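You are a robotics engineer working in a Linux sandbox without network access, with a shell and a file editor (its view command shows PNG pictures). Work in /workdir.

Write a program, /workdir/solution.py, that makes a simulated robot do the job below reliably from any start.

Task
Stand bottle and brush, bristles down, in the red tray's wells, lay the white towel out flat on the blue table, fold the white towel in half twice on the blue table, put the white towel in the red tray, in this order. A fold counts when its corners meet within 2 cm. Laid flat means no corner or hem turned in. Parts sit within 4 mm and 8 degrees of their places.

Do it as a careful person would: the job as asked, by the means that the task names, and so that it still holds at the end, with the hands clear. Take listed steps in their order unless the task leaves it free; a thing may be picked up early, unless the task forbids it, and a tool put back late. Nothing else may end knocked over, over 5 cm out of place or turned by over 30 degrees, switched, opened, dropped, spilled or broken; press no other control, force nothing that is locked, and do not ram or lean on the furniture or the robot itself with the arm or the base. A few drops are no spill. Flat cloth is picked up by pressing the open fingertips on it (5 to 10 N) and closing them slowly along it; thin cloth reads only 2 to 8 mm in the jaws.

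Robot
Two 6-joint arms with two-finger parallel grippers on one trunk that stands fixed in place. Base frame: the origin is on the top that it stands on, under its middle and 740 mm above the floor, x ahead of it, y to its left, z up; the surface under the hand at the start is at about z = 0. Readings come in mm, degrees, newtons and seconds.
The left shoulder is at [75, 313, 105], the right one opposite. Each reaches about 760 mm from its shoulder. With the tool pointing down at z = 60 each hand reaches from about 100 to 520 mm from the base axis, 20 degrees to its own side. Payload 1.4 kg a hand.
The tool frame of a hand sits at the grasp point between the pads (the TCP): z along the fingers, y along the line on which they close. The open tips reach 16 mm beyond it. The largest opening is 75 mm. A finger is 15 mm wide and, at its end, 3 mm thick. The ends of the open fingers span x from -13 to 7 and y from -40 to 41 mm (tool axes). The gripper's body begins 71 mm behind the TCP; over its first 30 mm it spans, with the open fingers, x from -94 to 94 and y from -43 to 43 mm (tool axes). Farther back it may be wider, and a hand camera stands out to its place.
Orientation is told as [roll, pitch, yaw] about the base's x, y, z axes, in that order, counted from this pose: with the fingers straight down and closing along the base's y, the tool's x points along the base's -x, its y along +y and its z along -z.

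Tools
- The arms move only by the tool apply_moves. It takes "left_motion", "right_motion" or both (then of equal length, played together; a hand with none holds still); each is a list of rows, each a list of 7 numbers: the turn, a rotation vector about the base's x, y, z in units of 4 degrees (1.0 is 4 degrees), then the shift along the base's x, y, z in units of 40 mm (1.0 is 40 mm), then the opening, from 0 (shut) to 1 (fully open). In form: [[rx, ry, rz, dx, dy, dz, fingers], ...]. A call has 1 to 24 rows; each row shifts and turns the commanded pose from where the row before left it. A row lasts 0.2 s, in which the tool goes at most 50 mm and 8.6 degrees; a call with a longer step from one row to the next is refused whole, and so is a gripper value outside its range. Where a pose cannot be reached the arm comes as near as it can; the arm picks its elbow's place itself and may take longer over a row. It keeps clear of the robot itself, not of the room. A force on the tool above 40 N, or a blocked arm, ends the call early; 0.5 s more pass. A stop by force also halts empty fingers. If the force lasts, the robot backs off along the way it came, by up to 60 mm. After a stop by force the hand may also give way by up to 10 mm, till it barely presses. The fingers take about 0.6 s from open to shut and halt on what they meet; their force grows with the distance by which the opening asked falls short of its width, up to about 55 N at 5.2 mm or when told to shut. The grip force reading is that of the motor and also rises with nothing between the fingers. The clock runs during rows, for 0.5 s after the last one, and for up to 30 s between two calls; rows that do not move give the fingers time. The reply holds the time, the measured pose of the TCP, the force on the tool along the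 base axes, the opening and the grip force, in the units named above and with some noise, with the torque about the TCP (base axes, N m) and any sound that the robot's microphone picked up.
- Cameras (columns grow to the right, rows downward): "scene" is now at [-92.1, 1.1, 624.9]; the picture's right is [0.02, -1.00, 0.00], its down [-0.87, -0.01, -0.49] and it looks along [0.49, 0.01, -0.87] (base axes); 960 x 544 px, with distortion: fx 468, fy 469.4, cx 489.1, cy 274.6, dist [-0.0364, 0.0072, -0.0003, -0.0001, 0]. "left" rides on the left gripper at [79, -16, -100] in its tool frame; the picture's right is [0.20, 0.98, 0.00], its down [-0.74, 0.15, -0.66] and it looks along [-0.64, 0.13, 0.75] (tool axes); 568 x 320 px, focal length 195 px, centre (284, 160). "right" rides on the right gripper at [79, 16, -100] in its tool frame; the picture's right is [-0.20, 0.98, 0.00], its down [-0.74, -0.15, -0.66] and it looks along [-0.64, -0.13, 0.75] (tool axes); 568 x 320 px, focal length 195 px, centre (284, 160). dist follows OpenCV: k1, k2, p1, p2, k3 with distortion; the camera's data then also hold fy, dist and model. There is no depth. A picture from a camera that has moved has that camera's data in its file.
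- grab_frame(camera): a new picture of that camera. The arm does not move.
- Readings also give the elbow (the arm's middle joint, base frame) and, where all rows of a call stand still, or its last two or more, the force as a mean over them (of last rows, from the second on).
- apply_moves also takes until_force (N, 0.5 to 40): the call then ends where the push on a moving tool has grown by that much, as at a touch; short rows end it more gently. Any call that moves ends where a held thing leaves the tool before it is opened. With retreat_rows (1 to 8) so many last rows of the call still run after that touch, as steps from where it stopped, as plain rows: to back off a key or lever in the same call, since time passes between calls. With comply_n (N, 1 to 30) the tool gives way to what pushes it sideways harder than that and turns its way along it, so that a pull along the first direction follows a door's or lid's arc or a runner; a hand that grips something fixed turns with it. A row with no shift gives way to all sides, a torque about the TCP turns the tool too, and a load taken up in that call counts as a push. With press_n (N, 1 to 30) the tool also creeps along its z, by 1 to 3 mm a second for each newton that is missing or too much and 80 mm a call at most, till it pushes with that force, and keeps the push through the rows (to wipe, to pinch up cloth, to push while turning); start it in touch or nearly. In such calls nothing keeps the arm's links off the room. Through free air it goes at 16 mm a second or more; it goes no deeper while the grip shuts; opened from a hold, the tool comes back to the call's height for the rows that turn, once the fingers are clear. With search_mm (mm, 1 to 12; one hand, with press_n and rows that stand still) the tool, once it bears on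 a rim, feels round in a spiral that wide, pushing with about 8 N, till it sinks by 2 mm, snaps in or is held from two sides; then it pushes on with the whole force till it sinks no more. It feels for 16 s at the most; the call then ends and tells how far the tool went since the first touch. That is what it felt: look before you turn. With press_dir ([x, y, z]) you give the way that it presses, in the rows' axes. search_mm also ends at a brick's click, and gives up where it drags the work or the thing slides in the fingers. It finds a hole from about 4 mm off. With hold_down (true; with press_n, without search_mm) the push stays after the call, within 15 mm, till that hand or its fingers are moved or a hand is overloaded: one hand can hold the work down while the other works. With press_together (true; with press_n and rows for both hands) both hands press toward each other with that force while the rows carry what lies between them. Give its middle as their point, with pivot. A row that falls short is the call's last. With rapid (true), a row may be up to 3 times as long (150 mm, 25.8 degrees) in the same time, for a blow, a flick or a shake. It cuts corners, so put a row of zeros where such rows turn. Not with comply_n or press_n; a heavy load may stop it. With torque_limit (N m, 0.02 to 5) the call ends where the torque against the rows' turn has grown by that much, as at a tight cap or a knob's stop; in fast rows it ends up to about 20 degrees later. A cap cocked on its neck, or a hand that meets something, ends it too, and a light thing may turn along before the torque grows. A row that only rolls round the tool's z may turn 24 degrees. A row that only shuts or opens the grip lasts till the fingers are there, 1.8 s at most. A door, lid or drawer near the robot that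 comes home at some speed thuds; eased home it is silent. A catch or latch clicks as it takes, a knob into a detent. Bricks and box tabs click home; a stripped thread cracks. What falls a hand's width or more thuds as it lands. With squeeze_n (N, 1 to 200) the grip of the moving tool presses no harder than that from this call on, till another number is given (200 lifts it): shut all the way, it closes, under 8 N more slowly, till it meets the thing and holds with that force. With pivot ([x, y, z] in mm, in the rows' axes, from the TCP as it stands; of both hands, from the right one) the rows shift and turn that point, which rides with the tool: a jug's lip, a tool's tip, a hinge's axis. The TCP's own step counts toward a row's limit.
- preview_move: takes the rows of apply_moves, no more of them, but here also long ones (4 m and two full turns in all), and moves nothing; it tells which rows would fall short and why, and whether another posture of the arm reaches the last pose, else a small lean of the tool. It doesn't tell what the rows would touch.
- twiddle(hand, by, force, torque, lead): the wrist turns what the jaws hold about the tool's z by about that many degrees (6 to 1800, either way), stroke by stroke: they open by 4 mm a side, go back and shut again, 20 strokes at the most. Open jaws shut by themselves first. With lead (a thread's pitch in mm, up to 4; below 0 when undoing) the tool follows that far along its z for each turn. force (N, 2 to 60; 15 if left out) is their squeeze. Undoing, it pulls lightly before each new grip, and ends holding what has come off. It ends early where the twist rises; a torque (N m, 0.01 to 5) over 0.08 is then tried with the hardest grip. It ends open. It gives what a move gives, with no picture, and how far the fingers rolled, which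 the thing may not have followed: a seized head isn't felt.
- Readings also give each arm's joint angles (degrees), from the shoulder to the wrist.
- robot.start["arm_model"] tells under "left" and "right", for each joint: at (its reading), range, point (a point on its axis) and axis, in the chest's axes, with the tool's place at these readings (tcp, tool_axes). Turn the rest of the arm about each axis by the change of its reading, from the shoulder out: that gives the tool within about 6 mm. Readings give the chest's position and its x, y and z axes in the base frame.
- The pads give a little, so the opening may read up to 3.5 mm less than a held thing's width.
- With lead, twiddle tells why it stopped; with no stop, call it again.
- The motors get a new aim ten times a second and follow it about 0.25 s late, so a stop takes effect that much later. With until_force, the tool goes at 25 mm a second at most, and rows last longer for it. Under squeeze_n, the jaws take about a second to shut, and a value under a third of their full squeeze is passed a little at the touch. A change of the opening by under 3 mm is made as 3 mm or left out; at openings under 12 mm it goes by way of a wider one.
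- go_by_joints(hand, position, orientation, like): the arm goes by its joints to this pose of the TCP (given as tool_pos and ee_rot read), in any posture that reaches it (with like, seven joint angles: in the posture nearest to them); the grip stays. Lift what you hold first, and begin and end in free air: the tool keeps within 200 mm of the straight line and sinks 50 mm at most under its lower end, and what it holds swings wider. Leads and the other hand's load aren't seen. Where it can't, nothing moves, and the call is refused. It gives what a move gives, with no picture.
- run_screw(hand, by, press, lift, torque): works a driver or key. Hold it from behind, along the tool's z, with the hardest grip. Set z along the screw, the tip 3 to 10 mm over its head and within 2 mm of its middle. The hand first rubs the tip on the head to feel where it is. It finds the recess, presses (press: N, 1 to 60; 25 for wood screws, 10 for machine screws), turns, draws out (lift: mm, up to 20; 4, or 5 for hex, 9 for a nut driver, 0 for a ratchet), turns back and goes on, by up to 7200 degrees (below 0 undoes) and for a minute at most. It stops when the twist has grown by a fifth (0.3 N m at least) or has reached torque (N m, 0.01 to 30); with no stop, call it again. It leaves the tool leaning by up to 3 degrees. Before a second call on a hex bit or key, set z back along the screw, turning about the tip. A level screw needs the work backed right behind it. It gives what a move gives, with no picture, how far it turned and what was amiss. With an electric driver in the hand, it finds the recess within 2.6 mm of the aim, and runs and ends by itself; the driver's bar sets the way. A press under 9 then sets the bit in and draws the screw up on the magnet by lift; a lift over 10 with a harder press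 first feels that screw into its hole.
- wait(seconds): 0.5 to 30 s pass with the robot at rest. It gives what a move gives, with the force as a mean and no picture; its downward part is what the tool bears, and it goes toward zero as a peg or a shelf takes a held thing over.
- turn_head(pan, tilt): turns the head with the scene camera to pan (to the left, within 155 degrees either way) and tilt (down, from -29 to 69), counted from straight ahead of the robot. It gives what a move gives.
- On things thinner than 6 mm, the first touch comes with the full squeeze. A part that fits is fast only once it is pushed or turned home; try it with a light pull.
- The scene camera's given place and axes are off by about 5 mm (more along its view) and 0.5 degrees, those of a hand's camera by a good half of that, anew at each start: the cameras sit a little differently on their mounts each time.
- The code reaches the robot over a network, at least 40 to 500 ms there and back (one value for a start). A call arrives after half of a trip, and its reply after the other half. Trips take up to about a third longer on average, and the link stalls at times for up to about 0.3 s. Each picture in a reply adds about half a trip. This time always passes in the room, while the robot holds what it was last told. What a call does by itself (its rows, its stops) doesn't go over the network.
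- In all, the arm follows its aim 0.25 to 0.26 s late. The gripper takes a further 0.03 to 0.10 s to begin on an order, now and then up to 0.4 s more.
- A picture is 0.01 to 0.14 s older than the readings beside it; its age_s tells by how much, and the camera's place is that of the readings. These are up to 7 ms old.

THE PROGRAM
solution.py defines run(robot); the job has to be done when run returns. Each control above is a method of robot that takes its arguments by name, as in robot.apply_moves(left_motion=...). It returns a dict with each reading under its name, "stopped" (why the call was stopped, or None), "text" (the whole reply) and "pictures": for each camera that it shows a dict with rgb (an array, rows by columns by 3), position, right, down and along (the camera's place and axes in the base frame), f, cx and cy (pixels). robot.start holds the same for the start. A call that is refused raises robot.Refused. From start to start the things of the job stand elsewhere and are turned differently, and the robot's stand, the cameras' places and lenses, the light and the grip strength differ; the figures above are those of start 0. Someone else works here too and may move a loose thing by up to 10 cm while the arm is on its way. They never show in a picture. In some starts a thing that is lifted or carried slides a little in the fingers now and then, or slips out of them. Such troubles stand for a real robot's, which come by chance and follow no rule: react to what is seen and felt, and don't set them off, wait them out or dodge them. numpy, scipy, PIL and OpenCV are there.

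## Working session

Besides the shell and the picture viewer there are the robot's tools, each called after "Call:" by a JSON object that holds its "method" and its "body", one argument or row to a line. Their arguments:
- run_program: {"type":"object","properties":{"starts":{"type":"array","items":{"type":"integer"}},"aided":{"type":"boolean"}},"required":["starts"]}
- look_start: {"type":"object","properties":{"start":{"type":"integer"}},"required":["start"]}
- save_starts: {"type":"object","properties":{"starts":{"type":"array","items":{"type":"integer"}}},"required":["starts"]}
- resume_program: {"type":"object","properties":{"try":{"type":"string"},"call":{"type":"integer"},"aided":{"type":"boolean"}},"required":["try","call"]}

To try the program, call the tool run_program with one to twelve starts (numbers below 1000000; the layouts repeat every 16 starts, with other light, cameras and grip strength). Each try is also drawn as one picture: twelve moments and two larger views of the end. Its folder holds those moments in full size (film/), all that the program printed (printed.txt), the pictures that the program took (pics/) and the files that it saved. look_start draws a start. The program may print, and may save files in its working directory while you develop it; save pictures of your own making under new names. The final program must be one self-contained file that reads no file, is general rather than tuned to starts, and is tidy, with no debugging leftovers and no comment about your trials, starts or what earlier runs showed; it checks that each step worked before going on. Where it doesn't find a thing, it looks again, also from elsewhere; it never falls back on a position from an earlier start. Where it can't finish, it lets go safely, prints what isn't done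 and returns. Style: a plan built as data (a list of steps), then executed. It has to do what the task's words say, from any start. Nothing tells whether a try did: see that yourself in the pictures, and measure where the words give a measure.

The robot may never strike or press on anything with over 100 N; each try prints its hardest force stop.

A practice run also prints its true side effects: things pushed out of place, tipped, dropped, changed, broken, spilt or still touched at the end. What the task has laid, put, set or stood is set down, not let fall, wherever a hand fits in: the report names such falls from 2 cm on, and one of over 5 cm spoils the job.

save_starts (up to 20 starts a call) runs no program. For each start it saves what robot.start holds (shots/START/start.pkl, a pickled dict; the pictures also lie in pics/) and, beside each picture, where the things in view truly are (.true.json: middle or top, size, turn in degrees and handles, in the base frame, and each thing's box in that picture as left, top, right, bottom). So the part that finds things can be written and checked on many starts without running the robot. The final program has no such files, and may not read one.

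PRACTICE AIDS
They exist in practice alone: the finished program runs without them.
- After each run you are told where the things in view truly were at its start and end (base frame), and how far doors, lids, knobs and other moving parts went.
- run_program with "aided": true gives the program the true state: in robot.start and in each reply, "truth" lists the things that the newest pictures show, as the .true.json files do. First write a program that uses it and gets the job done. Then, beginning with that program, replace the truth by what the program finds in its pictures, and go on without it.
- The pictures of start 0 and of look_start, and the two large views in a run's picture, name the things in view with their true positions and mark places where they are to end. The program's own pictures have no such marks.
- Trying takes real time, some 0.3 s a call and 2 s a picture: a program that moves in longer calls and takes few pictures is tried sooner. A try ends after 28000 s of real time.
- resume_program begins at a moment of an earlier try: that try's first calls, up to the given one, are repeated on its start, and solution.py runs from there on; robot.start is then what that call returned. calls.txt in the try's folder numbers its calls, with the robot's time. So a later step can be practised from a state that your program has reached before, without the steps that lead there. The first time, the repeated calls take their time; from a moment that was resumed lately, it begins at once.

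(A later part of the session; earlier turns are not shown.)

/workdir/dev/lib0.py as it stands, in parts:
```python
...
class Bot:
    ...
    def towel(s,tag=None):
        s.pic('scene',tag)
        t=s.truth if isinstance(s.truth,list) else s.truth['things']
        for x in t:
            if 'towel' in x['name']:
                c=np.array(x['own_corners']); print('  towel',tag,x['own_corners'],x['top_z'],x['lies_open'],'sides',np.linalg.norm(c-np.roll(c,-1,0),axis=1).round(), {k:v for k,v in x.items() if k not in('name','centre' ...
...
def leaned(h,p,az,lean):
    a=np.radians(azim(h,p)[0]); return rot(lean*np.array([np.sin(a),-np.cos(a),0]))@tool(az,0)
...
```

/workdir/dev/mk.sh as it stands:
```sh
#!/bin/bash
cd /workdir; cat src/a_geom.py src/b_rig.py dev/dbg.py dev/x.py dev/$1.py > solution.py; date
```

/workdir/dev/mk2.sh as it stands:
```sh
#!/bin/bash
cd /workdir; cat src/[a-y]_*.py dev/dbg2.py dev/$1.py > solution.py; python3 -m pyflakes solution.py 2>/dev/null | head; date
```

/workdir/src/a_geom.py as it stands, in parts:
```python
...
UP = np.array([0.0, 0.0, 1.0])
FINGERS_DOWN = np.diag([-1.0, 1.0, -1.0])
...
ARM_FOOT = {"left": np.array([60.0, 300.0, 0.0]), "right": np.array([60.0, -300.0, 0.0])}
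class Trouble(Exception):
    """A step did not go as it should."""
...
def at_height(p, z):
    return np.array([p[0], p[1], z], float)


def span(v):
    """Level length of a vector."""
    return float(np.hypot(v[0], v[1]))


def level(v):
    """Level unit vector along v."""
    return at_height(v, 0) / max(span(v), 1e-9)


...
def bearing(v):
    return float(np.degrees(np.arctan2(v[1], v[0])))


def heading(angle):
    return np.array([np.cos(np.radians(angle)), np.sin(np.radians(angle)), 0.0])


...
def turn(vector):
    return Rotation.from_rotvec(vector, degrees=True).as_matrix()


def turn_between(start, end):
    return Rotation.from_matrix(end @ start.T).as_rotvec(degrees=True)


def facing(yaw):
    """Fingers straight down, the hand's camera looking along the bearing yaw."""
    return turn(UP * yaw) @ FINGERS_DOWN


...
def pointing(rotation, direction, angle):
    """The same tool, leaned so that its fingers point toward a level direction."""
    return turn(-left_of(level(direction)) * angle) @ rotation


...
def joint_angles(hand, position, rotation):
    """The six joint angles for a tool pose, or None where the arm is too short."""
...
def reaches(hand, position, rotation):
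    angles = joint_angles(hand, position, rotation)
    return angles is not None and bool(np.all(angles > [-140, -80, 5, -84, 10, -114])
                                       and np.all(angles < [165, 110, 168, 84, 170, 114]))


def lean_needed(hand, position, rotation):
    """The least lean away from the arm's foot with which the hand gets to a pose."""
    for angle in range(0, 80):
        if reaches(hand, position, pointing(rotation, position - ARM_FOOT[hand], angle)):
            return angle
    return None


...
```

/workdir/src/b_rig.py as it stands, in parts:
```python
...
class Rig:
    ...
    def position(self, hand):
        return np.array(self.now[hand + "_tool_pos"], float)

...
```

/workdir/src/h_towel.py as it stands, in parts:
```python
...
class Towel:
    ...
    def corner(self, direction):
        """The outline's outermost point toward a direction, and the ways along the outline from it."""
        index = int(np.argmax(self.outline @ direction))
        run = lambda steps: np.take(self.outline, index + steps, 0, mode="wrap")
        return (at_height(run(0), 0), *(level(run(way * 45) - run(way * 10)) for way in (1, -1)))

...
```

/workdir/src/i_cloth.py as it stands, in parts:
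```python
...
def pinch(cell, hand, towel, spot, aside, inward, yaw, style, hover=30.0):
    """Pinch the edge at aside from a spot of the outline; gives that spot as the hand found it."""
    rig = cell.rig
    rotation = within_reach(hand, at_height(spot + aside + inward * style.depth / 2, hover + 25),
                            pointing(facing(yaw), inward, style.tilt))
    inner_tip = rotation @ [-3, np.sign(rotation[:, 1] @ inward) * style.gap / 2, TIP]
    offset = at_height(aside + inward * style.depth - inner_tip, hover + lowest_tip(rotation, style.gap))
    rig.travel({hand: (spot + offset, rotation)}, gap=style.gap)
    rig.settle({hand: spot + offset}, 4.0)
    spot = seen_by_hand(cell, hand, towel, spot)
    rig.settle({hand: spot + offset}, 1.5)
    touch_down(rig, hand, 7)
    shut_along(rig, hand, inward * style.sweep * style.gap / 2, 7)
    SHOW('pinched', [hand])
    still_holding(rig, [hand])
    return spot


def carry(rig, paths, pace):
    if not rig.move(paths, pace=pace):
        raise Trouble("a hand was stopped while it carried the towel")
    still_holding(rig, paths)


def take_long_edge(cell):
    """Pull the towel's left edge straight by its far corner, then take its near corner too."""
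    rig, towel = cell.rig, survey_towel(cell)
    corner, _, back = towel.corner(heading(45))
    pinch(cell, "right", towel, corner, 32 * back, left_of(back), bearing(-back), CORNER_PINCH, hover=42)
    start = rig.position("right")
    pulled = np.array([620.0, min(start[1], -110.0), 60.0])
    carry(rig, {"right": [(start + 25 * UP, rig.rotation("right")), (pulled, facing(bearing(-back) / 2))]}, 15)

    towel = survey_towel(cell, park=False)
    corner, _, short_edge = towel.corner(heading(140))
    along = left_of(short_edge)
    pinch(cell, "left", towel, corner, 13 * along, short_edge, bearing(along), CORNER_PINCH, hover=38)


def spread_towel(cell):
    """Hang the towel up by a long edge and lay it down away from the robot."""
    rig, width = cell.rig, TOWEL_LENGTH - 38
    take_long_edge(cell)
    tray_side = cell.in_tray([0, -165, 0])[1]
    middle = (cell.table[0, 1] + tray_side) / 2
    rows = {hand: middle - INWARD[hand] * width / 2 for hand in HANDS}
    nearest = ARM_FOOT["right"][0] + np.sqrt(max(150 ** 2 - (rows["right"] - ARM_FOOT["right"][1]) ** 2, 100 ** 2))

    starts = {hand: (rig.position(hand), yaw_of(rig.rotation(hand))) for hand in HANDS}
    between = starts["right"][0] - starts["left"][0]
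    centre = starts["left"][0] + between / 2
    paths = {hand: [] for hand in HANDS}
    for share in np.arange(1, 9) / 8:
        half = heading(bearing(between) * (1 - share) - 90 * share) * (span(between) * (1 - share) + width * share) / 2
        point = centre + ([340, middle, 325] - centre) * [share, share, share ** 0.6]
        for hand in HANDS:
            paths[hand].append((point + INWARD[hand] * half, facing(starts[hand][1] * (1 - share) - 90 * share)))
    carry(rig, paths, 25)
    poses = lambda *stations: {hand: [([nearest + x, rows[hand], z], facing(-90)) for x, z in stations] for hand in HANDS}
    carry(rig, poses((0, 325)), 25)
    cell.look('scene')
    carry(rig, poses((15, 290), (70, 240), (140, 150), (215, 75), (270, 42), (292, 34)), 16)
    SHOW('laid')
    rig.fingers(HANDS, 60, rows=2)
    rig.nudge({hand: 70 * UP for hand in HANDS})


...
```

Call:
{"method": "run_program", "body": {
  "starts": [0,2,5,7,8,15],
  "aided": true
}}

```text
start 0: the program ran to its end; ended at 113 s after 69 calls; force stops 0; side effects: blot towel is still touched; picture: runs/024_start0/film.png
truly, at the start (base frame, mm): green spotter bottle middle [471.0, 396.0, 62.0], turned 180.0 degrees; tamping brush middle [511.0, 201.0, 53.0], turned -144.0 degrees; white towel middle [343.0, -215.0, 9.0], its own corners [[350.0, -307.0, 9.0], [555.0, -96.0, 18.0], [234.0, -71.0, 3.0], [179.0, -355.0, 3.0]], 67% lying open; blue table top [265.0, 10.0, 0.0], turned -90.0 degrees; red tray top [265.0, 168.0, 4.0], turned 90.0 degrees; red tray middle [265.0, 200.0, 18.0], turned 90.0 degrees; red carpet disc middle [291.0, -570.0, 24.0], turned 90.0 degrees; blue carpet disc middle [237.0, -570.0, 24.0], turned 90.0 degrees; clear press plate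 middle [255.0, 830.0, 20.0], turned 90.0 degrees; disc stand middle [210.0, -570.0, 9.0], turned 90.0 degrees; clear press plate middle [165.0, 830.0, 20.0], turned 90.0 degrees; green carpet disc middle [183.0, -570.0, 24.0], turned 90.0 degrees; plate board middle [165.0, 830.0, 9.0], turned 90.0 degrees; collecting vial middle [300.0, -665.0, 28.0], turned 90.0 degrees; yellow carpet disc middle [129.0, -570.0, 24.0], turned 90.0 degrees; collecting vial middle [248.0, -665.0, 28.0], turned 90.0 degrees
truly, at the end (base frame, mm): green spotter bottle middle [221.0, 331.0, 66.0], turned -148.0 degrees; tamping brush middle [311.0, 331.0, 57.0], turned -90.0 degrees; white towel middle [353.0, -208.0, 8.0], its own corners [[372.0, -294.0, 9.0], [563.0, -84.0, 18.0], [234.0, -70.0, 3.0], [182.0, -356.0, 3.0]], 70% lying open; blue table top [265.0, 10.0, 0.0], turned -90.0 degrees; red tray top [265.0, 168.0, 4.0], turned 90.0 degrees; clear press plate middle [75.0, 830.0, 20.0], turned 90.0 degrees; clear press plate middle [165.0, 830.0, 20.0], turned 90.0 degrees; plate board middle [165.0, 830.0, 9.0], turned 90.0 degrees; clear press plate middle [255.0, 830.0, 20.0], turned 90.0 degrees; red tray middle [265.0, 200.0, 18.0], turned 90.0 degrees
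TROUBLE spread_towel the towel is not in the fingers

start 2: the program ran to its end; ended at 145 s after 92 calls; force stops 0; side effects: blot towel is still touched; picture: runs/024_start2/film.png
truly, at the start (base frame, mm): green spotter bottle middle [456.0, 115.0, 62.0], turned 118.0 degrees; tamping brush middle [476.0, 297.0, 53.0], turned 25.0 degrees; white towel middle [354.0, -200.0, 9.0], its own corners [[397.0, -282.0, 9.0], [503.0, -8.0, 18.0], [198.0, -110.0, 3.0], [258.0, -394.0, 3.0]], 67% lying open; blue table top [265.0, 10.0, 0.0], turned -90.0 degrees; red tray top [265.0, 168.0, 4.0], turned 90.0 degrees; red tray middle [265.0, 200.0, 18.0], turned 90.0 degrees; red carpet disc middle [291.0, -570.0, 24.0], turned 90.0 degrees; blue carpet disc middle [237.0, -570.0, 24.0], turned 90.0 degrees; disc stand middle [210.0, -570.0, 9.0], turned 90.0 degrees; green carpet disc middle [183.0, -570.0, 24.0], turned 90.0 degrees; collecting vial middle [300.0, -665.0, 28.0], turned 90.0 degrees; yellow carpet disc middle [129.0, -570.0, 24.0], turned 90.0 degrees; collecting vial middle [248.0, -665.0, 28.0], turned 90.0 degrees; collecting vial middle [196.0, -665.0, 28.0], turned 90.0 degrees
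truly, at the end (base frame, mm): green spotter bottle middle [220.0, 331.0, 66.0], turned 102.0 degrees; tamping brush middle [311.0, 331.0, 57.0], turned 90.0 degrees; white towel middle [431.0, -191.0, 6.0], its own corners [[463.0, -275.0, 9.0], [642.0, -102.0, 48.0], [249.0, -39.0, 3.0], [237.0, -337.0, 3.0]], 82% lying open; blue table top [265.0, 10.0, 0.0], turned -90.0 degrees; red tray top [265.0, 168.0, 4.0], turned 90.0 degrees; red tray middle [265.0, 200.0, 18.0], turned 90.0 degrees
TROUBLE spread_towel an arm was stopped on its way

start 5: the program ran to its end; ended at 46 s after 35 calls; force stops 0; side effects: none; picture: runs/024_start5/film.png
truly, at the start (base frame, mm): green spotter bottle middle [493.0, -15.0, 62.0], turned -85.0 degrees; tamping brush middle [527.0, 221.0, 53.0], turned -32.0 degrees; white towel middle [319.0, -284.0, 9.0], its own corners [[321.0, -377.0, 9.0], [538.0, -178.0, 18.0], [219.0, -135.0, 3.0], [147.0, -416.0, 3.0]], 67% lying open; blue table top [265.0, -40.0, 0.0], turned -90.0 degrees; red tray top [265.0, 118.0, 4.0], turned 90.0 degrees; red tray middle [265.0, 150.0, 18.0], turned 90.0 degrees; red carpet disc middle [291.0, -620.0, 24.0], turned 90.0 degrees; blue carpet disc middle [237.0, -620.0, 24.0], turned 90.0 degrees; disc stand middle [210.0, -620.0, 9.0], turned 90.0 degrees; green carpet disc middle [183.0, -620.0, 24.0], turned 90.0 degrees; yellow carpet disc middle [129.0, -620.0, 24.0], turned 90.0 degrees; collecting vial middle [300.0, -715.0, 28.0], turned 90.0 degrees
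truly, at the end (base frame, mm): green spotter bottle middle [220.0, 281.0, 66.0], turned -111.0 degrees; tamping brush middle [527.0, 221.0, 53.0], turned -32.0 degrees; white towel middle [319.0, -284.0, 9.0], its own corners [[321.0, -377.0, 9.0], [538.0, -178.0, 18.0], [219.0, -135.0, 3.0], [147.0, -416.0, 3.0]], 67% lying open; blue table top [265.0, -40.0, 0.0], turned -90.0 degrees; red tray top [265.0, 117.0, 4.0], turned 90.0 degrees; collecting vial middle [144.0, -715.0, 28.0], turned 90.0 degrees; red tray middle [265.0, 150.0, 18.0], turned 90.0 degrees; white extractor lid middle [65.0, -795.0, 21.0], turned 90.0 degrees; collecting vial middle [196.0, -715.0, 28.0], turned 90.0 degrees; disc stand middle [210.0, -620.0, 9.0], turned 90.0 degrees; blue carpet disc middle [237.0, -620.0, 24.0], turned 90.0 degrees; collecting vial middle [248.0, -715.0, 28.0], turned 90.0 degrees; red carpet disc middle [291.0, -620.0, 24.0], turned 90.0 degrees; collecting vial middle [300.0, -715.0, 28.0], turned 90.0 degrees; leaflet middle [-109.0, -920.0, 133.0], turned 90.0 degrees; residue extractor middle [222.0, -910.0, 46.0], turned 90.0 degrees
TROUBLE brush the left hand cannot reach [209. 314. 185.]
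TROUBLE brush the left hand cannot reach [209. 314. 185.]
TROUBLE brush the left hand cannot reach [209. 314. 185.]
TROUBLE spread_towel the left hand cannot reach [209. 314. 185.]

start 7: the program ran to its end; ended at 138 s after 95 calls; force stops 0; side effects: blot towel is still touched; picture: runs/024_start7/film.png
truly, at the start (base frame, mm): green spotter bottle middle [450.0, 3.0, 62.0], turned 151.0 degrees; tamping brush middle [516.0, 230.0, 53.0], turned -33.0 degrees; white towel middle [265.0, -324.0, 9.0], its own corners [[280.0, -415.0, 9.0], [468.0, -189.0, 18.0], [146.0, -188.0, 3.0], [112.0, -476.0, 3.0]], 67% lying open; blue table top [265.0, -90.0, 0.0], turned -90.0 degrees; red tray top [265.0, 68.0, 4.0], turned 90.0 degrees; red tray middle [265.0, 100.0, 18.0], turned 90.0 degrees; red carpet disc middle [291.0, -670.0, 24.0], turned 90.0 degrees; blue carpet disc middle [237.0, -670.0, 24.0], turned 90.0 degrees; disc stand middle [210.0, -670.0, 9.0], turned 90.0 degrees; green carpet disc middle [183.0, -670.0, 24.0], turned 90.0 degrees
truly, at the end (base frame, mm): green spotter bottle middle [221.0, 230.0, 66.0], turned 111.0 degrees; tamping brush middle [310.0, 231.0, 57.0], turned -88.0 degrees; white towel middle [441.0, -278.0, 10.0], its own corners [[466.0, -371.0, 9.0], [651.0, -204.0, 87.0], [279.0, -106.0, 3.0], [217.0, -396.0, 3.0]], 83% lying open; blue table top [265.0, -90.0, 0.0], turned -90.0 degrees; red tray top [265.0, 67.0, 4.0], turned 90.0 degrees; red tray middle [265.0, 100.0, 18.0], turned 90.0 degrees
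TROUBLE spread_towel an arm was stopped on its way

start 8: the program ran to its end; ended at 127 s after 70 calls; force stops 0; side effects: blot towel is still touched; picture: runs/024_start8/film.png
truly, at the start (base frame, mm): green spotter bottle middle [464.0, 70.0, 62.0], turned -161.0 degrees; tamping brush middle [482.0, 248.0, 53.0], turned 1.0 degrees; white towel middle [281.0, -312.0, 9.0], its own corners [[329.0, -391.0, 9.0], [418.0, -111.0, 18.0], [119.0, -232.0, 3.0], [197.0, -511.0, 3.0]], 66% lying open; blue table top [265.0, -90.0, 0.0], turned -90.0 degrees; red tray top [265.0, 68.0, 4.0], turned 90.0 degrees; red tray middle [265.0, 100.0, 18.0], turned 90.0 degrees; red carpet disc middle [291.0, -670.0, 24.0], turned 90.0 degrees; blue carpet disc middle [237.0, -670.0, 24.0], turned 90.0 degrees; disc stand middle [210.0, -670.0, 9.0], turned 90.0 degrees; green carpet disc middle [183.0, -670.0, 24.0], turned 90.0 degrees
truly, at the end (base frame, mm): green spotter bottle middle [220.0, 231.0, 66.0], turned -120.0 degrees; tamping brush middle [310.0, 231.0, 57.0], turned 91.0 degrees; white towel middle [439.0, -236.0, 7.0], its own corners [[482.0, -320.0, 8.0], [641.0, -117.0, 62.0], [246.0, -98.0, 3.0], [241.0, -395.0, 3.0]], 84% lying open; blue table top [265.0, -90.0, 0.0], turned -90.0 degrees; red tray top [265.0, 67.0, 4.0], turned 90.0 degrees; red tray middle [265.0, 100.0, 18.0], turned 90.0 degrees
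TROUBLE spread_towel an arm was stopped on its way

start 15: the program ran to its end; ended at 150 s after 102 calls; force stops 0; side effects: blot towel is still touched; picture: runs/024_start15/film.png
truly, at the start (base frame, mm): green spotter bottle middle [537.0, 229.0, 62.0], turned -44.0 degrees; tamping brush middle [499.0, 307.0, 53.0], turned 177.0 degrees; white towel middle [246.0, -147.0, 9.0], its own corners [[295.0, -226.0, 9.0], [380.0, 56.0, 18.0], [83.0, -69.0, 3.0], [165.0, -348.0, 3.0]], 67% lying open; blue table top [265.0, 110.0, 0.0], turned -90.0 degrees; red tray top [265.0, 268.0, 4.0], turned 90.0 degrees; red tray middle [265.0, 300.0, 18.0], turned 90.0 degrees; red carpet disc middle [291.0, -470.0, 24.0], turned 90.0 degrees; disc stand middle [210.0, -470.0, 9.0], turned 90.0 degrees; green carpet disc middle [183.0, -470.0, 24.0], turned 90.0 degrees; collecting vial middle [300.0, -565.0, 28.0], turned 90.0 degrees; collecting vial middle [248.0, -565.0, 28.0], turned 90.0 degrees; yellow carpet disc middle [129.0, -470.0, 24.0], turned 90.0 degrees; collecting vial middle [196.0, -565.0, 28.0], turned 90.0 degrees; collecting vial middle [144.0, -565.0, 28.0], turned 90.0 degrees
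truly, at the end (base frame, mm): green spotter bottle middle [221.0, 432.0, 66.0], turned -56.0 degrees; tamping brush middle [311.0, 430.0, 57.0], turned 90.0 degrees; white towel middle [337.0, -110.0, 186.0], its own corners [[268.0, -303.0, 53.0], [346.0, -318.0, 303.0], [354.0, 86.0, 297.0], [347.0, 100.0, 57.0]], 17% lying open; blue table top [265.0, 110.0, 0.0], turned -90.0 degrees; red tray top [265.0, 268.0, 4.0], turned 90.0 degrees; red carpet disc middle [291.0, -470.0, 24.0], turned 90.0 degrees; blue carpet disc middle [237.0, -470.0, 24.0], turned 90.0 degrees; green carpet disc middle [183.0, -470.0, 24.0], turned 90.0 degrees; disc stand middle [210.0, -470.0, 9.0], turned 90.0 degrees; red tray middle [265.0, 300.0, 18.0], turned 90.0 degrees; collecting vial middle [300.0, -565.0, 28.0], turned 90.0 degrees; yellow carpet disc middle [129.0, -470.0, 24.0], turned 90.0 degrees; collecting vial middle [248.0, -565.0, 28.0], turned 90.0 degrees; collecting vial middle [196.0, -565.0, 28.0], turned 90.0 degrees; collecting vial middle [144.0, -565.0, 28.0], turned 90.0 degrees
TROUBLE spread_towel the right hand cannot reach [ 210. -298.  325.]
```

```bash
cd /workdir && for s in 0 2 7 8 15; do echo == $s; sed -n '/STEP/,$p' runs/024_start$s/notes.txt | grep -v 'trouble\|look .* \(left\|right\)' | cut -c1-260 | tail -7; done; echo; for s in 0 2 5 7 8 15; do grep 'sunk\|shift\|quarter \[.*,' runs/024_start$s/notes.txt | cut -c8- | tr '\n' ' '; echo; done
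```

```text
== 0
  80.0 STEP spread_towel
  83.8 look 011 scene  [[350, -307, 9], [555, -96, 18], [234, -71, 3], [179, -355, 3]] top 42.0 open 0.67
  93.3 hand sees right [578.6 -92.    0. ] [-14.  -6.   0.] 0.89
 112.7 pinched R [523.3, -122.0, 23.0] [9.7, -16.1, -9.2] F[-6.4, -1.5, -0.4] o0.0 g42.3 
 112.7 look 013 scene  [[372, -294, 9], [563, -84, 18], [234, -70, 3], [182, -356, 3]] top 41.0 open 0.7
== 2
 100.6 STEP spread_towel
 104.5 look 015 scene  [[397, -282, 9], [503, -8, 18], [198, -110, 3], [258, -394, 3]] top 42.0 open 0.67
 115.8 hand sees right [509.7 -11.    0. ] [14. 14.  0.] 0.95
 132.8 pinched R [489.5, -34.5, 35.4] [5.5, -13.2, 9.9] F[-7.3, -4.4, -2.6] o4.4 g51.8 
 136.2 look 017 scene  [[463, -275, 9], [642, -102, 49], [249, -39, 3], [237, -337, 3]] top 52.0 open 0.82
 143.9 CUT L [249.4, -66.1, 162.2] [-8.6, -5.4, -5.9] F[0.4, -0.3, 1.3] o45.0 g0.1  row 3 (row 3: the arm would meet the other arm; short by 17.0 mm and 3.0 degrees)
 143.9 look 018 scene  [[463, -275, 9], [642, -102, 48], [249, -39, 3], [237, -337, 3]] top 51.0 open 0.82
== 7
  98.2 STEP spread_towel
 105.0 look 014 scene  [[280, -415, 9], [468, -189, 18], [146, -188, 3], [112, -476, 3]] top 42.0 open 0.67
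 112.3 hand sees right [ 475.9 -194.     0. ] [-6. -3.  0.] 0.97
 126.1 pinched R [425.8, -218.9, 28.8] [0.2, 0.9, -8.8] F[-1.8, -0.4, -2.1] o3.6 g53.7 
 129.8 look 016 scene  [[466, -371, 9], [651, -204, 87], [279, -106, 3], [217, -396, 3]] top 90.0 open 0.83
 137.6 CUT L [275.1, -127.9, 149.9] [-14.8, -11.5, -10.6] F[0.0, 1.4, 0.2] o44.0 g0.0  row 6 (row 6: the arm would meet the other arm; short by 42.0 mm and 6.0 degrees)
 137.6 look 017 scene  [[466, -371, 9], [651, -204, 87], [279, -106, 3], [217, -396, 3]] top 89.0 open 0.83
== 8
  82.2 STEP spread_towel
  86.6 look 012 scene  [[329, -391, 9], [418, -111, 18], [119, -232, 3], [197, -511, 3]] top 42.0 open 0.66
  93.9 hand sees right [ 435.4 -118.6    0. ] [-5.  8.  0.] 0.92
 114.9 pinched R [399.6, -145.7, 31.3] [-0.4, 0.4, 10.7] F[-1.9, -1.1, -1.3] o5.7 g48.2 
 119.1 look 014 scene  [[482, -320, 8], [640, -117, 62], [246, -99, 3], [241, -396, 3]] top 64.0 open 0.84
 127.0 CUT L [269.9, -111.8, 188.2] [-15.5, -9.9, -2.8] F[0.5, 0.4, 0.6] o44.8 g0.1  row 4 (row 4: the arm would meet the other arm; short by 15.0 mm and 2.0 degrees)
 127.0 look 015 scene  [[482, -320, 8], [641, -117, 62], [246, -98, 3], [241, -395, 3]] top 64.0 open 0.84
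== 15
  92.5 look 014 scene  [[295, -226, 9], [380, 56, 18], [83, -69, 3], [165, -348, 3]] top 42.0 open 0.67
 101.7 hand sees right [387.7  61.    0. ] [ 1. 12.  0.] 0.96
 119.7 pinched R [361.7, 37.1, 30.7] [1.8, -2.9, 16.9] F[-4.4, -5.5, -0.9] o6.7 g11.0 
 124.7 look 016 scene  [[428, -230, 9], [635, -104, 56], [288, 60, 3], [175, -214, 3]] top 57.0 open 0.84
 131.8 hand sees left [284.2  63.    0. ] [ 6. -4.  0.] 0.99
 144.0 pinched L [288.1, 30.9, 26.3] [-0.2, 0.1, -25.5] F[-1.8, 1.6, -1.5] o3.5 g52.1 
 150.3 look 018 scene  [[273, -304, 51], [346, -318, 303], [354, 86, 297], [347, 102, 57]] top 323.0 open 0.17

sunk [  0.  -18.  -25.4 -25.4] tray shift [ 1.  -2.5  0. ] quarter [1.34, 1.03] sunk [  0.  -22.5 -23.6] tray shift [ 0.8 -0.5  0. ] 
sunk [  0.  -22.3 -29.4 -29.4] tray shift [ 3.  -5.5  0. ] quarter [2.81, 2.06] sunk [  0.  -23.7 -25.4] tray shift [8.5 6.5 0. ] 
sunk [  0.  -20.5 -26.5 -26.5] tray shift [ 3.1 -5.   0. ] 
sunk [  0.  -23.2 -26.5 -26.5] tray shift [ 5.4 -2.   0. ] quarter [1.96, 1.46] sunk [  0.  -17.5 -24.2 -24.2] tray shift [ 6.4 -4.8  0. ] 
sunk [  0.  -21.1 -27.  -27. ] tray shift [-6.2  2.4  0. ] quarter [1.31, 1.01] sunk [  0.  -22.7 -25.5 -25.7] tray shift [-7.8  0.6  0. ] 
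sunk [  0.  -19.7 -28.7 -28.7] tray shift [ 1.5 -4.3  0. ] quarter [2.18, 1.56] sunk [ 0.  -6.7 -6.9] sunk [  0.  -22.  -22.4] tray shift [ 2.  -7.8  0. ] 
```

```bash
cd /workdir && tail -14 runs/024_start0/calls.txt | cut -c1-150; grep 'trouble' runs/024_start5/notes.txt | head -1| cut -c1-100; grep 'trouble' runs/024_start15/notes.txt | cut -c1-200; cat > /tmp/t4.py <<'E'
exec(open('/workdir/dev/off.py').read())
for a in range(0,70,10):
    p=np.array([210,-298,325.]); print(a,joint_angles('right',p,pointing(facing(-90),heading(0),a)), joint_angles('right',p,pointing(facing(-60),heading(0),a)),joint_angles('right',np.array([150,-399,325.]),pointing(facing(-90),heading(-48),a)))
for yaw in (-90,-75,-60,-45):
    print(yaw,[(y,next((x for x in range(120,400,5) if lean_needed('right',np.array([x,y,325.]),facing(yaw)) is not None),None)) for y in (-300,-350,-400,-450,-500)])
E
python3 /tmp/t4.py
```

```text
56 92.3 s apply_moves
57 93.3 s apply_moves
58 93.5 s grab_frame
59 94.6 s apply_moves
60 95.5 s apply_moves
61 96.5 s apply_moves
62 97.4 s apply_moves
63 99.7 s apply_moves
64 101.8 s apply_moves
65 109.8 s apply_moves
66 110.8 s apply_moves
67 111.7 s apply_moves
68 112.7 s apply_moves
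69 113.0 s grab_frame
  45.2 trouble L [208.8, 314.3, 133.8] [-2.3, -28.5, -59.7] F[2.4, -0.8, -0.9] o58.5 g0.0 R [48.1, -
 150.3 trouble L [336.0, 83.9, 320.2] [28.5, -21.1, -94.7] F[-2.8, 2.5, -4.7] o3.6 g51.9 R [343.1, -297.9, 320.9] [33.0, -0.4, -88.8] F[-0.4, 1.3, 0.9] o6.4 g9.8 
0 [ 15.9  -4.7  57.1 127.6  90.  -74.1] [ 12.   -0.5  53.3 127.2  90.  -48. ] [ 57.9  -2.   54.7 127.3  90.  -32.1]
10 [ 19.4 -12.8  64.5 118.9  93.3 -70.9] [ 14.4  -8.6  60.1 118.7  92.5 -45.8] [ 60.   -9.4  60.1 119.6  92.1 -30.2]
20 [ 24.6 -21.   72.4 110.3  98.2 -66.7] [ 17.8 -16.9  67.8 109.9  96.  -43.2] [ 63.1 -17.4  66.7 111.4  95.1 -27.7]
30 [ 32.5 -28.9  80.5 102.5 105.6 -61.1] [ 23.  -25.3  76.  101.3 101.3 -39.8] [ 68.2 -25.6  74.1 103.1  99.9 -24.3]
40 [ 44.6 -35.9  88.4  96.7 116.8 -52.9] [ 31.3 -33.3  84.2  93.4 109.5 -35. ] [ 77.1 -33.6  81.7  95.6 108.2 -18.9]
50 [ 61.9 -40.8  95.2  96.2 132.5 -39.8] [ 44.6 -40.3  92.   88.  122.6 -27.6] [ 94.3 -40.1  88.6  92.1 123.6  -8.1]
60 [ 81.7 -41.4 100.7 106.7 149.  -16.3] [ 64.6 -44.5  98.2  89.8 141.5 -13.5] [125.2 -40.3  91.8 107.6 147.6  23.6]
-90 [(-300, 230), (-350, 215), (-400, 175), (-450, 120), (-500, 120)]
-75 [(-300, 225), (-350, 210), (-400, 160), (-450, 120), (-500, 120)]
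-60 [(-300, 220), (-350, 200), (-400, 120), (-450, 120), (-500, 120)]
-45 [(-300, 210), (-350, 190), (-400, 135), (-450, 120), (-500, 120)]
```

```bash
cd /workdir && cat > /tmp/t4.py <<'E'
exec(open('/workdir/dev/off.py').read())
R=Rotation.from_euler('xyz',[-2.3,-28.5,-59.7],degrees=True).as_matrix()@FINGERS_DOWN
for z in (134,160,185):
    p=np.array([208.8,314.3,z]); print(z,[joint_angles('left',p,pointing(R,p-ARM_FOOT['left'],a)).round().tolist() for a in (0,15,30)])
for r in (120,150,180,210):
    p=np.array([60+r,300,185.]); print(r,[(y,lean_needed('left',p,facing(y))) for y in (0,-30,-60,-90)])
E
python3 /tmp/t4.py
```

```text
134 [[-21.0, -29.0, 124.0, 83.0, 62.0, -81.0], [-28.0, -42.0, 131.0, 78.0, 56.0, -87.0], [-40.0, -54.0, 138.0, 77.0, 46.0, -100.0]]
160 [[-21.0, -28.0, 117.0, 88.0, 62.0, -81.0], [-28.0, -40.0, 125.0, 83.0, 56.0, -87.0], [-40.0, -51.0, 132.0, 81.0, 46.0, -100.0]]
185 [[-21.0, -26.0, 110.0, 93.0, 62.0, -81.0], [-28.0, -38.0, 118.0, 87.0, 56.0, -87.0], [-40.0, -49.0, 125.0, 85.0, 46.0, -100.0]]
120 [(0, 19), (-30, 20), (-60, 24), (-90, None)]
150 [(0, 13), (-30, 13), (-60, 15), (-90, 18)]
180 [(0, 9), (-30, 9), (-60, 10), (-90, 12)]
210 [(0, 7), (-30, 7), (-60, 7), (-90, 8)]
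```

```bash
cd /workdir && python3 - <<'E'
s=open('src/a_geom.py').read()
a=s.index('def lean_needed')
s=s[:a]+'''def leaned(hand, position, rotation, direction=None):
    """The rotation with the least lean (away from the arm's foot, unless told) that reaches, or None."""
    direction = position - ARM_FOOT[hand] if direction is None else direction
    options = (pointing(rotation, direction, angle) for angle in range(80))
    return next((option for option in options if reaches(hand, position, option)), None)


def within_reach(hand, position, rotation):
    """A rotation near the wanted one with which the hand gets to a position."""
    outward = position - ARM_FOOT[hand]
    easing = turn_between(rotation, pointing(facing(bearing(outward)), outward, 25))
    for share in np.linspace(0, 1, 11):
        found = leaned(hand, position, turn(share * easing) @ rotation)
        if found is not None:
            return found
    raise Trouble(f"the {hand} hand cannot reach {np.round(position)}")


'''
open('src/a_geom.py','w').write(s)
s=open('src/i_cloth.py').read()
s=s.replace('''    rotation = within_reach(hand, at_height(spot + aside + inward * style.depth / 2, hover + 25),
                            pointing(facing(yaw), inward, style.tilt))
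''','''    place = at_height(spot + aside + inward * style.depth / 2, hover + 25)
    outward = level(place - ARM_FOOT[hand])
    rotation = leaned(hand, place + 12 * outward, pointing(facing(yaw), inward, style.tilt),
                      outward - min(outward @ inward, 0) * inward)
    if rotation is None:
        raise Trouble("the towel is out of reach")
''')
s=s.replace('''    pulled = np.array([620.0, min(start[1], -110.0), 60.0])
    carry(rig, {"right": [(start + 25 * UP, rig.rotation("right")), (pulled, facing(bearing(-back) / 2))]}, 15)
''','''    pulled = np.array([620.0, min(start[1], -110.0), 60.0])
    trailing = towel.corner(heading(140))[0]
    trailing = pulled + min(span(trailing - pulled), 385) * level(trailing - pulled)
    swung = at_height(trailing + 375 * heading(-np.degrees(np.arcsin(np.clip((trailing[1] + 230) / 375, 0.5, 0.75)))), 70)
    carry(rig, {"right": [(start + 25 * UP, rig.rotation("right")), (pulled, facing(0)), (swung, facing(-30))]}, 15)
''')
s=s.replace('''    nearest = ARM_FOOT["right"][0] + np.sqrt(max(150 ** 2 - (rows["right"] - ARM_FOOT["right"][1]) ** 2, 100 ** 2))
''','''    nearest = next(x for x in range(180, 300, 5)
                   if leaned("right", np.array([x - 5, rows["right"], 320]), facing(-90)) is not None)
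''')
s=s.replace("[340, middle, 325]","[340, middle, 320]").replace("poses((0, 325))","poses((0, 320))")
s=s.replace("poses((15, 290), (70, 240), (140, 150), (215, 75), (270, 42), (292, 34))","poses((12, 290), (50, 240), (128, 150), (200, 75), (245, 42), (266, 34))")
open('src/i_cloth.py','w').write(s)
E
grep -n lean_needed src/*.py; bash dev/mk2.sh p2; cat > dev/rep.sh <<'E'
#!/bin/bash
# rep.sh run starts... : towel part of the notes
r=$1; shift
for s in "$@"; do echo == $s; sed -n '/STEP/,$p' /workdir/runs/${r}_start$s/notes.txt | grep -v 'trouble\|look .* \(left\|right\)\|hand sees' | sed 's/ F\[[^]]*\]//g; s/look //; s/ scene//; s/, /,/g; s/  */ /g; s/\.[0-9]\([],]\)/\1/g' | cut -c1-${W:-170}; done
E
```

```text
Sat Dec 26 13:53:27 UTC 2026
```

Call:
{"method": "run_program", "body": {
  "starts": [0,5,7,8,15],
  "aided": true
}}

```text
start 0: the program ran to its end; ended at 120 s after 74 calls; force stops 0; side effects: blot towel is still touched; picture: runs/025_start0/film.png
truly, at the start (base frame, mm): green spotter bottle middle [471.0, 396.0, 62.0], turned 180.0 degrees; tamping brush middle [511.0, 201.0, 53.0], turned -144.0 degrees; white towel middle [343.0, -215.0, 9.0], its own corners [[350.0, -307.0, 9.0], [555.0, -96.0, 18.0], [234.0, -71.0, 3.0], [179.0, -355.0, 3.0]], 67% lying open; blue table top [265.0, 10.0, 0.0], turned -90.0 degrees; red tray top [265.0, 168.0, 4.0], turned 90.0 degrees; red tray middle [265.0, 200.0, 18.0], turned 90.0 degrees; red carpet disc middle [291.0, -570.0, 24.0], turned 90.0 degrees; blue carpet disc middle [237.0, -570.0, 24.0], turned 90.0 degrees; clear press plate middle [255.0, 830.0, 20.0], turned 90.0 degrees; disc stand middle [210.0, -570.0, 9.0], turned 90.0 degrees; clear press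 plate middle [165.0, 830.0, 20.0], turned 90.0 degrees; green carpet disc middle [183.0, -570.0, 24.0], turned 90.0 degrees; plate board middle [165.0, 830.0, 9.0], turned 90.0 degrees; collecting vial middle [300.0, -665.0, 28.0], turned 90.0 degrees; yellow carpet disc middle [129.0, -570.0, 24.0], turned 90.0 degrees; collecting vial middle [248.0, -665.0, 28.0], turned 90.0 degrees
truly, at the end (base frame, mm): green spotter bottle middle [221.0, 331.0, 66.0], turned -148.0 degrees; tamping brush middle [311.0, 331.0, 57.0], turned -90.0 degrees; white towel middle [356.0, -208.0, 8.0], its own corners [[375.0, -294.0, 9.0], [565.0, -90.0, 18.0], [234.0, -70.0, 3.0], [185.0, -356.0, 3.0]], 70% lying open; blue table top [265.0, 10.0, 0.0], turned -90.0 degrees; red tray top [265.0, 168.0, 4.0], turned 90.0 degrees; clear press plate middle [75.0, 830.0, 20.0], turned 90.0 degrees; clear press plate middle [165.0, 830.0, 20.0], turned 90.0 degrees; plate board middle [165.0, 830.0, 9.0], turned 90.0 degrees; clear press plate middle [255.0, 830.0, 20.0], turned 90.0 degrees; red tray middle [265.0, 200.0, 18.0], turned 90.0 degrees
TROUBLE spread_towel the towel is not in the fingers

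start 5: the program ran to its end; ended at 349 s after 210 calls; force stops 1, the hardest at 40 N; side effects: none; picture: runs/025_start5/film.png
truly, at the start (base frame, mm): green spotter bottle middle [493.0, -15.0, 62.0], turned -85.0 degrees; tamping brush middle [527.0, 221.0, 53.0], turned -32.0 degrees; white towel middle [319.0, -284.0, 9.0], its own corners [[321.0, -377.0, 9.0], [538.0, -178.0, 18.0], [219.0, -135.0, 3.0], [147.0, -416.0, 3.0]], 67% lying open; blue table top [265.0, -40.0, 0.0], turned -90.0 degrees; red tray top [265.0, 118.0, 4.0], turned 90.0 degrees; red tray middle [265.0, 150.0, 18.0], turned 90.0 degrees; red carpet disc middle [291.0, -620.0, 24.0], turned 90.0 degrees; blue carpet disc middle [237.0, -620.0, 24.0], turned 90.0 degrees; disc stand middle [210.0, -620.0, 9.0], turned 90.0 degrees; green carpet disc middle [183.0, -620.0, 24.0], turned 90.0 degrees; yellow carpet disc middle [129.0, -620.0, 24.0], turned 90.0 degrees; collecting vial middle [300.0, -715.0, 28.0], turned 90.0 degrees
truly, at the end (base frame, mm): green spotter bottle middle [220.0, 281.0, 66.0], turned -110.0 degrees; tamping brush middle [310.0, 281.0, 57.0], turned -90.0 degrees; white towel middle [256.0, 121.0, 16.0], its own corners [[323.0, 17.0, 9.0], [307.0, 7.0, 7.0], [345.0, 35.0, 23.0], [320.0, 19.0, 16.0]], 29% lying open; blue table top [265.0, -40.0, 0.0], turned -90.0 degrees; red tray top [265.0, 117.0, 4.0], turned 90.0 degrees; collecting vial middle [144.0, -715.0, 28.0], turned 90.0 degrees; clear press plate middle [75.0, 780.0, 20.0], turned 90.0 degrees; white extractor lid middle [65.0, -795.0, 21.0], turned 90.0 degrees; collecting vial middle [196.0, -715.0, 28.0], turned 90.0 degrees; disc stand middle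 [210.0, -620.0, 9.0], turned 90.0 degrees; blue carpet disc middle [237.0, -620.0, 24.0], turned 90.0 degrees; plate board middle [165.0, 780.0, 9.0], turned 90.0 degrees; collecting vial middle [248.0, -715.0, 28.0], turned 90.0 degrees; red carpet disc middle [291.0, -620.0, 24.0], turned 90.0 degrees; clear press plate middle [255.0, 780.0, 20.0], turned 90.0 degrees; collecting vial middle [300.0, -715.0, 28.0], turned 90.0 degrees

start 7: the program ran to its end; ended at 164 s after 110 calls; force stops 0; side effects: blot towel is still touched; picture: runs/025_start7/film.png
truly, at the start (base frame, mm): green spotter bottle middle [450.0, 3.0, 62.0], turned 151.0 degrees; tamping brush middle [516.0, 230.0, 53.0], turned -33.0 degrees; white towel middle [265.0, -324.0, 9.0], its own corners [[280.0, -415.0, 9.0], [468.0, -189.0, 18.0], [146.0, -188.0, 3.0], [112.0, -476.0, 3.0]], 67% lying open; blue table top [265.0, -90.0, 0.0], turned -90.0 degrees; red tray top [265.0, 68.0, 4.0], turned 90.0 degrees; red tray middle [265.0, 100.0, 18.0], turned 90.0 degrees; red carpet disc middle [291.0, -670.0, 24.0], turned 90.0 degrees; blue carpet disc middle [237.0, -670.0, 24.0], turned 90.0 degrees; disc stand middle [210.0, -670.0, 9.0], turned 90.0 degrees; green carpet disc middle [183.0, -670.0, 24.0], turned 90.0 degrees
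truly, at the end (base frame, mm): tamping brush middle [311.0, 231.0, 57.0], turned -91.0 degrees; white towel middle [423.0, -317.0, 11.0], its own corners [[445.0, -385.0, 9.0], [600.0, -387.0, 52.0], [312.0, -119.0, 3.0], [201.0, -392.0, 3.0]], 63% lying open; blue table top [265.0, -90.0, 0.0], turned -90.0 degrees; red tray top [265.0, 67.0, 4.0], turned 90.0 degrees; red tray middle [265.0, 100.0, 18.0], turned 90.0 degrees; red carpet disc middle [291.0, -670.0, 24.0], turned 90.0 degrees; blue carpet disc middle [237.0, -670.0, 24.0], turned 90.0 degrees
TROUBLE spread_towel the towel is not in the fingers

start 8: the program ran to its end; ended at 207 s after 115 calls; force stops 0; side effects: blot towel is still touched; picture: runs/025_start8/film.png
truly, at the start (base frame, mm): green spotter bottle middle [464.0, 70.0, 62.0], turned -161.0 degrees; tamping brush middle [482.0, 248.0, 53.0], turned 1.0 degrees; white towel middle [281.0, -312.0, 9.0], its own corners [[329.0, -391.0, 9.0], [418.0, -111.0, 18.0], [119.0, -232.0, 3.0], [197.0, -511.0, 3.0]], 66% lying open; blue table top [265.0, -90.0, 0.0], turned -90.0 degrees; red tray top [265.0, 68.0, 4.0], turned 90.0 degrees; red tray middle [265.0, 100.0, 18.0], turned 90.0 degrees; red carpet disc middle [291.0, -670.0, 24.0], turned 90.0 degrees; blue carpet disc middle [237.0, -670.0, 24.0], turned 90.0 degrees; disc stand middle [210.0, -670.0, 9.0], turned 90.0 degrees; green carpet disc middle [183.0, -670.0, 24.0], turned 90.0 degrees
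truly, at the end (base frame, mm): green spotter bottle middle [220.0, 232.0, 66.0], turned -121.0 degrees; tamping brush middle [311.0, 231.0, 57.0], turned 91.0 degrees; white towel middle [332.0, -320.0, 3.0], its own corners [[183.0, -535.0, 3.0], [481.0, -526.0, 3.0], [473.0, -112.0, 3.0], [205.0, -118.0, 26.0]], 99% lying open; blue table top [265.0, -90.0, 0.0], turned -90.0 degrees; green carpet disc middle [183.0, -670.0, 24.0], turned 90.0 degrees; disc stand middle [210.0, -670.0, 9.0], turned 90.0 degrees; blue carpet disc middle [237.0, -670.0, 24.0], turned 90.0 degrees; yellow carpet disc middle [129.0, -670.0, 24.0], turned 90.0 degrees; red tray middle [265.0, 100.0, 18.0], turned 90.0 degrees; collecting vial middle [248.0, -765.0, 28.0], turned 90.0 degrees
TROUBLE fold_away the towel is not where it was

start 15: the program ran to its end; ended at 177 s after 118 calls; force stops 0; side effects: none; picture: runs/025_start15/film.png
truly, at the start (base frame, mm): green spotter bottle middle [537.0, 229.0, 62.0], turned -44.0 degrees; tamping brush middle [499.0, 307.0, 53.0], turned 177.0 degrees; white towel middle [246.0, -147.0, 9.0], its own corners [[295.0, -226.0, 9.0], [380.0, 56.0, 18.0], [83.0, -69.0, 3.0], [165.0, -348.0, 3.0]], 67% lying open; blue table top [265.0, 110.0, 0.0], turned -90.0 degrees; red tray top [265.0, 268.0, 4.0], turned 90.0 degrees; red tray middle [265.0, 300.0, 18.0], turned 90.0 degrees; red carpet disc middle [291.0, -470.0, 24.0], turned 90.0 degrees; disc stand middle [210.0, -470.0, 9.0], turned 90.0 degrees; green carpet disc middle [183.0, -470.0, 24.0], turned 90.0 degrees; collecting vial middle [300.0, -565.0, 28.0], turned 90.0 degrees; collecting vial middle [248.0, -565.0, 28.0], turned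 90.0 degrees; yellow carpet disc middle [129.0, -470.0, 24.0], turned 90.0 degrees; collecting vial middle [196.0, -565.0, 28.0], turned 90.0 degrees; collecting vial middle [144.0, -565.0, 28.0], turned 90.0 degrees
truly, at the end (base frame, mm): green spotter bottle middle [221.0, 432.0, 66.0], turned -54.0 degrees; tamping brush middle [309.0, 431.0, 57.0], turned -90.0 degrees; white towel middle [426.0, -99.0, 9.0], its own corners [[253.0, -256.0, 3.0], [541.0, -319.0, 6.0], [375.0, 38.0, 3.0], [396.0, 139.0, 3.0]], 64% lying open; blue table top [265.0, 110.0, 0.0], turned -90.0 degrees; red tray top [265.0, 268.0, 4.0], turned 90.0 degrees; white extractor lid middle [65.0, -645.0, 21.0], turned 90.0 degrees; collecting vial middle [196.0, -565.0, 28.0], turned 90.0 degrees; leaflet middle [-109.0, -770.0, 133.0], turned 90.0 degrees; residue extractor middle [222.0, -760.0, 46.0], turned 90.0 degrees; collecting vial middle [248.0, -565.0, 28.0], turned 90.0 degrees; green carpet disc middle [183.0, -470.0, 24.0], turned 90.0 degrees; disc stand middle [210.0, -470.0, 9.0], turned 90.0 degrees; blue carpet disc middle [237.0, -470.0, 24.0], turned 90.0 degrees; collecting vial middle [300.0, -565.0, 28.0], turned 90.0 degrees; red carpet disc middle [291.0, -470.0, 24.0], turned 90.0 degrees; red tray middle [265.0, 300.0, 18.0], turned 90.0 degrees
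not flat
```

```bash
cd /workdir && bash dev/rep.sh 025 0 5 7 8 15; grep 'hand sees' runs/025_start8/notes.txt | tail -3
```

```text
== 0
 85.7 STEP spread_towel
 89.5 012 [[350,-307,9],[555,-96,18],[234,-71,3],[179,-355,3]] top 42.0 open 0.67
 119.7 pinched R [528,-125,25] [-0,-24,-7] o0.0 g18.7 
 119.7 014 [[375,-294,9],[565,-90,18],[234,-70,3],[185,-356,3]] top 41.0 open 0.7
== 5
 96.8 STEP spread_towel
 103.5 015 [[321,-377,9],[538,-178,18],[219,-135,3],[147,-416,3]] top 42.0 open 0.67
 123.0 pinched R [506,-201,27] [0,-11,-13] o3.9 g40.4 
 127.7 017 [[437,-367,9],[588,-297,45],[284,-88,11],[193,-372,3]] top 51.0 open 0.68
 152.0 pinched L [279,-116,35] [-6,-9,-28] o3.9 g60.2 
 158.5 019 [[160,-482,40],[217,-462,310],[195,-76,307],[170,-64,71]] top 334.0 open 0.17
 166.2 laid L [439,-72,43] [12,-13,-91] o3.5 g60.2 R [445,-451,38] [0,0,-89] o3.5 g38.2 
 169.6 CUT L [439,-61,81] [11,-10,-91] o59.7 g0.1 R [444,-456,85] [-0,-1,-89] o60.5 g0.0 row 3 (row 3: joint 4 at its end (1 is at the shoulder); short by 8.0 mm and 0.0 
 169.6 STEP towel_is_flat
 177.6 020 [[186,-481,3],[483,-485,3],[498,-72,3],[206,-60,3]] top 9.0 open 1.0
 177.6 flat 419 298 [519. 509.] 1.013
 177.6 STEP fold_away
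 177.6 021 [[186,-481,3],[483,-485,3],[498,-72,3],[206,-60,3]] top 9.0 open 1.0
 204.2 pinched L [219,-70,27] [8,-0,-91] o2.3 g49.3 
 220.7 pinched R [204,-458,27] [7,1,-91] o2.7 g44.3 
 220.7 026 [[204,-472,20],[467,-491,3],[497,-72,3],[226,-61,18]] top 23.0 open 0.97
 230.6 over L [473,-95,32] [18,-16,-94] o2.3 g49.6 R [460,-466,29] [0,-0,-91] o2.3 g44.5 
 233.2 CUT L [488,-95,36] [19,-16,-93] o45.2 g0.0 R [474,-464,37] [0,-1,-91] o44.5 g0.0 row 2 (row 2: the arm can't take that pose from this posture; short by 6.0 mm and 
 234.1 CUT L [488,-94,37] [18,-16,-93] o45.2 g0.1 R [475,-464,48] [0,-1,-91] o44.5 g0.1 row 1 (row 1: the arm can't take that pose from this posture; short by 9.0 mm and 
 234.1 STEP draw_strip
 242.4 028 [[493,-479,3],[475,-491,3],[506,-75,3],[491,-92,19]] top 21.0 open 0.53
 242.4 strip [417. 147.]
 260.3 slid L [246,-143,26] [-4,-31,-42] o16.4 g0.0 R [250,-430,22] [1,-4,-45] o15.6 g0.0 
 262.5 STEP fold_across
 270.0 029 [[350,-473,3],[333,-486,3],[335,-64,3],[321,-82,19]] top 20.0 open 0.54
 293.2 pinched R [270,-95,27] [-9,1,1] o6.2 g12.6 
 304.4 over R [286,-467,43] [37,-10,1] o5.5 g8.9 
 307.2 CUT R [288,-487,56] [37,-10,1] o21.4 g0.1 row 3 (row 3: joint 4 at its end (1 is at the shoulder); short by 5.0 mm and 0.0 degrees)
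 308.1 CUT R [287,-488,56] [36,-10,1] o21.4 g0.0 row 1 (row 1: joint 4 at its end (1 is at the shoulder); short by 10.0 mm and 0.0 degrees)
 308.1 STEP stow_towel
 313.2 033 [[350,-469,3],[332,-480,3],[359,-467,18],[341,-481,12]] top 41.0 open 0.29
 313.2 packet [210. 154.]
 329.5 CUT L [290,-293,44] [-57,-0,4] o48.0 g0.0 stopped in row 4 (left hand): the force on the tool passed i
 332.1 crease L [288,-289,53] [-56,0,4] o8.2 g59.9 
 341.4 stowed L [276,180,63] [-4,-1,-0] o8.2 g60.3 
 344.5 STEP end
 348.9 035 [[323,17,9],[307,7,7],[345,35,23],[320,19,16]] top 45.0 open 0.29
== 7
 99.1 STEP spread_towel
 105.8 014 [[280,-415,9],[468,-189,18],[146,-188,3],[112,-476,3]] top 42.0 open 0.67
 128.7 pinched R [434,-221,25] [0,0,-7] o4.4 g33.9 
 135.7 016 [[445,-385,9],[601,-385,51],[310,-117,3],[201,-392,3]] top 66.0 open 0.63
 163.3 pinched L [292,-165,31] [-8,-16,-35] o0.0 g0.1 
 163.3 018 [[445,-385,9],[600,-387,52],[312,-119,3],[201,-392,3]] top 67.0 open 0.63
== 8
 82.8 STEP spread_towel
 87.1 012 [[329,-391,9],[418,-111,18],[119,-232,3],[197,-511,3]] top 42.0 open 0.66
 107.1 pinched R [398,-142,26] [0,0,11] o5.7 g35.1 
 115.6 014 [[471,-383,9],[596,-389,45],[350,-92,6],[222,-361,3]] top 60.0 open 0.66
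 141.8 pinched L [346,-120,32] [-7,-18,-33] o3.5 g48.8 
 148.8 016 [[107,-526,60],[193,-522,309],[187,-129,301],[181,-124,48]] top 321.0 open 0.13
 157.4 laid L [438,-123,39] [17,-20,-93] o3.2 g48.2 R [442,-505,40] [-0,-0,-89] o4.1 g54.8 
 160.4 CUT L [441,-115,90] [17,-19,-93] o60.2 g0.0 R [441,-510,91] [-0,-1,-89] o59.9 g0.2 row 3 (row 3: the arm can't take that pose from this posture; short by 4.0 mm an
 160.4 STEP towel_is_flat
 168.8 017 [[187,-537,3],[481,-526,3],[475,-114,4],[185,-115,3]] top 11.0 open 1.0
 168.8 flat 414 292 [510. 504.] 0.972
 168.8 STEP fold_away
 168.8 018 [[187,-537,3],[481,-526,3],[475,-114,4],[185,-115,3]] top 11.0 open 1.0
 199.1 pinched L [204,-132,38] [9,-3,-89] o2.4 g25.2 
 206.2 023 [[183,-535,3],[481,-526,3],[473,-112,3],[205,-118,26]] top 26.0 open 0.99
== 15
 93.5 STEP spread_towel
 96.5 016 [[295,-226,9],[380,56,18],[83,-69,3],[165,-348,3]] top 42.0 open 0.67
 123.2 pinched R [361,35,27] [0,-5,17] o4.5 g48.4 
 131.1 018 [[401,-266,8],[587,-257,38],[350,49,3],[168,-188,3]] top 54.0 open 0.72
 151.9 pinched L [256,-82,27] [-1,-0,-35] o3.9 g34.4 
 157.9 020 [[168,-229,60],[256,-308,302],[252,67,172],[277,93,212]] top 331.0 open 0.21
 165.7 laid L [495,87,38] [3,-1,-90] o3.9 g34.4 R [506,-299,43] [3,-0,-89] o3.9 g45.4 
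 168.5 CUT L [498,86,64] [4,-1,-90] o59.9 g0.1 R [503,-299,74] [2,-0,-89] o59.9 g0.2 row 2 (row 2: joint 4 at its end (1 is at the shoulder); short by 5.0 mm and 0.0 degr
 168.5 STEP towel_is_flat
 176.5 021 [[253,-256,3],[541,-319,6],[375,38,3],[396,139,3]] top 31.0 open 0.64
 176.5 flat 421 213 [449. 480.] 0.652
 179.3 hand sees right [ 484.  -528.7    0. ] [ 0. -5.  0.] 0.93
 184.3 hand sees left [ 191.  -118.4    0. ] [-4. -4.  0.] 0.97
 206.2 hand sees right [ 191.3 -537.     0. ] [-24. -10.   0.] 0.29
```

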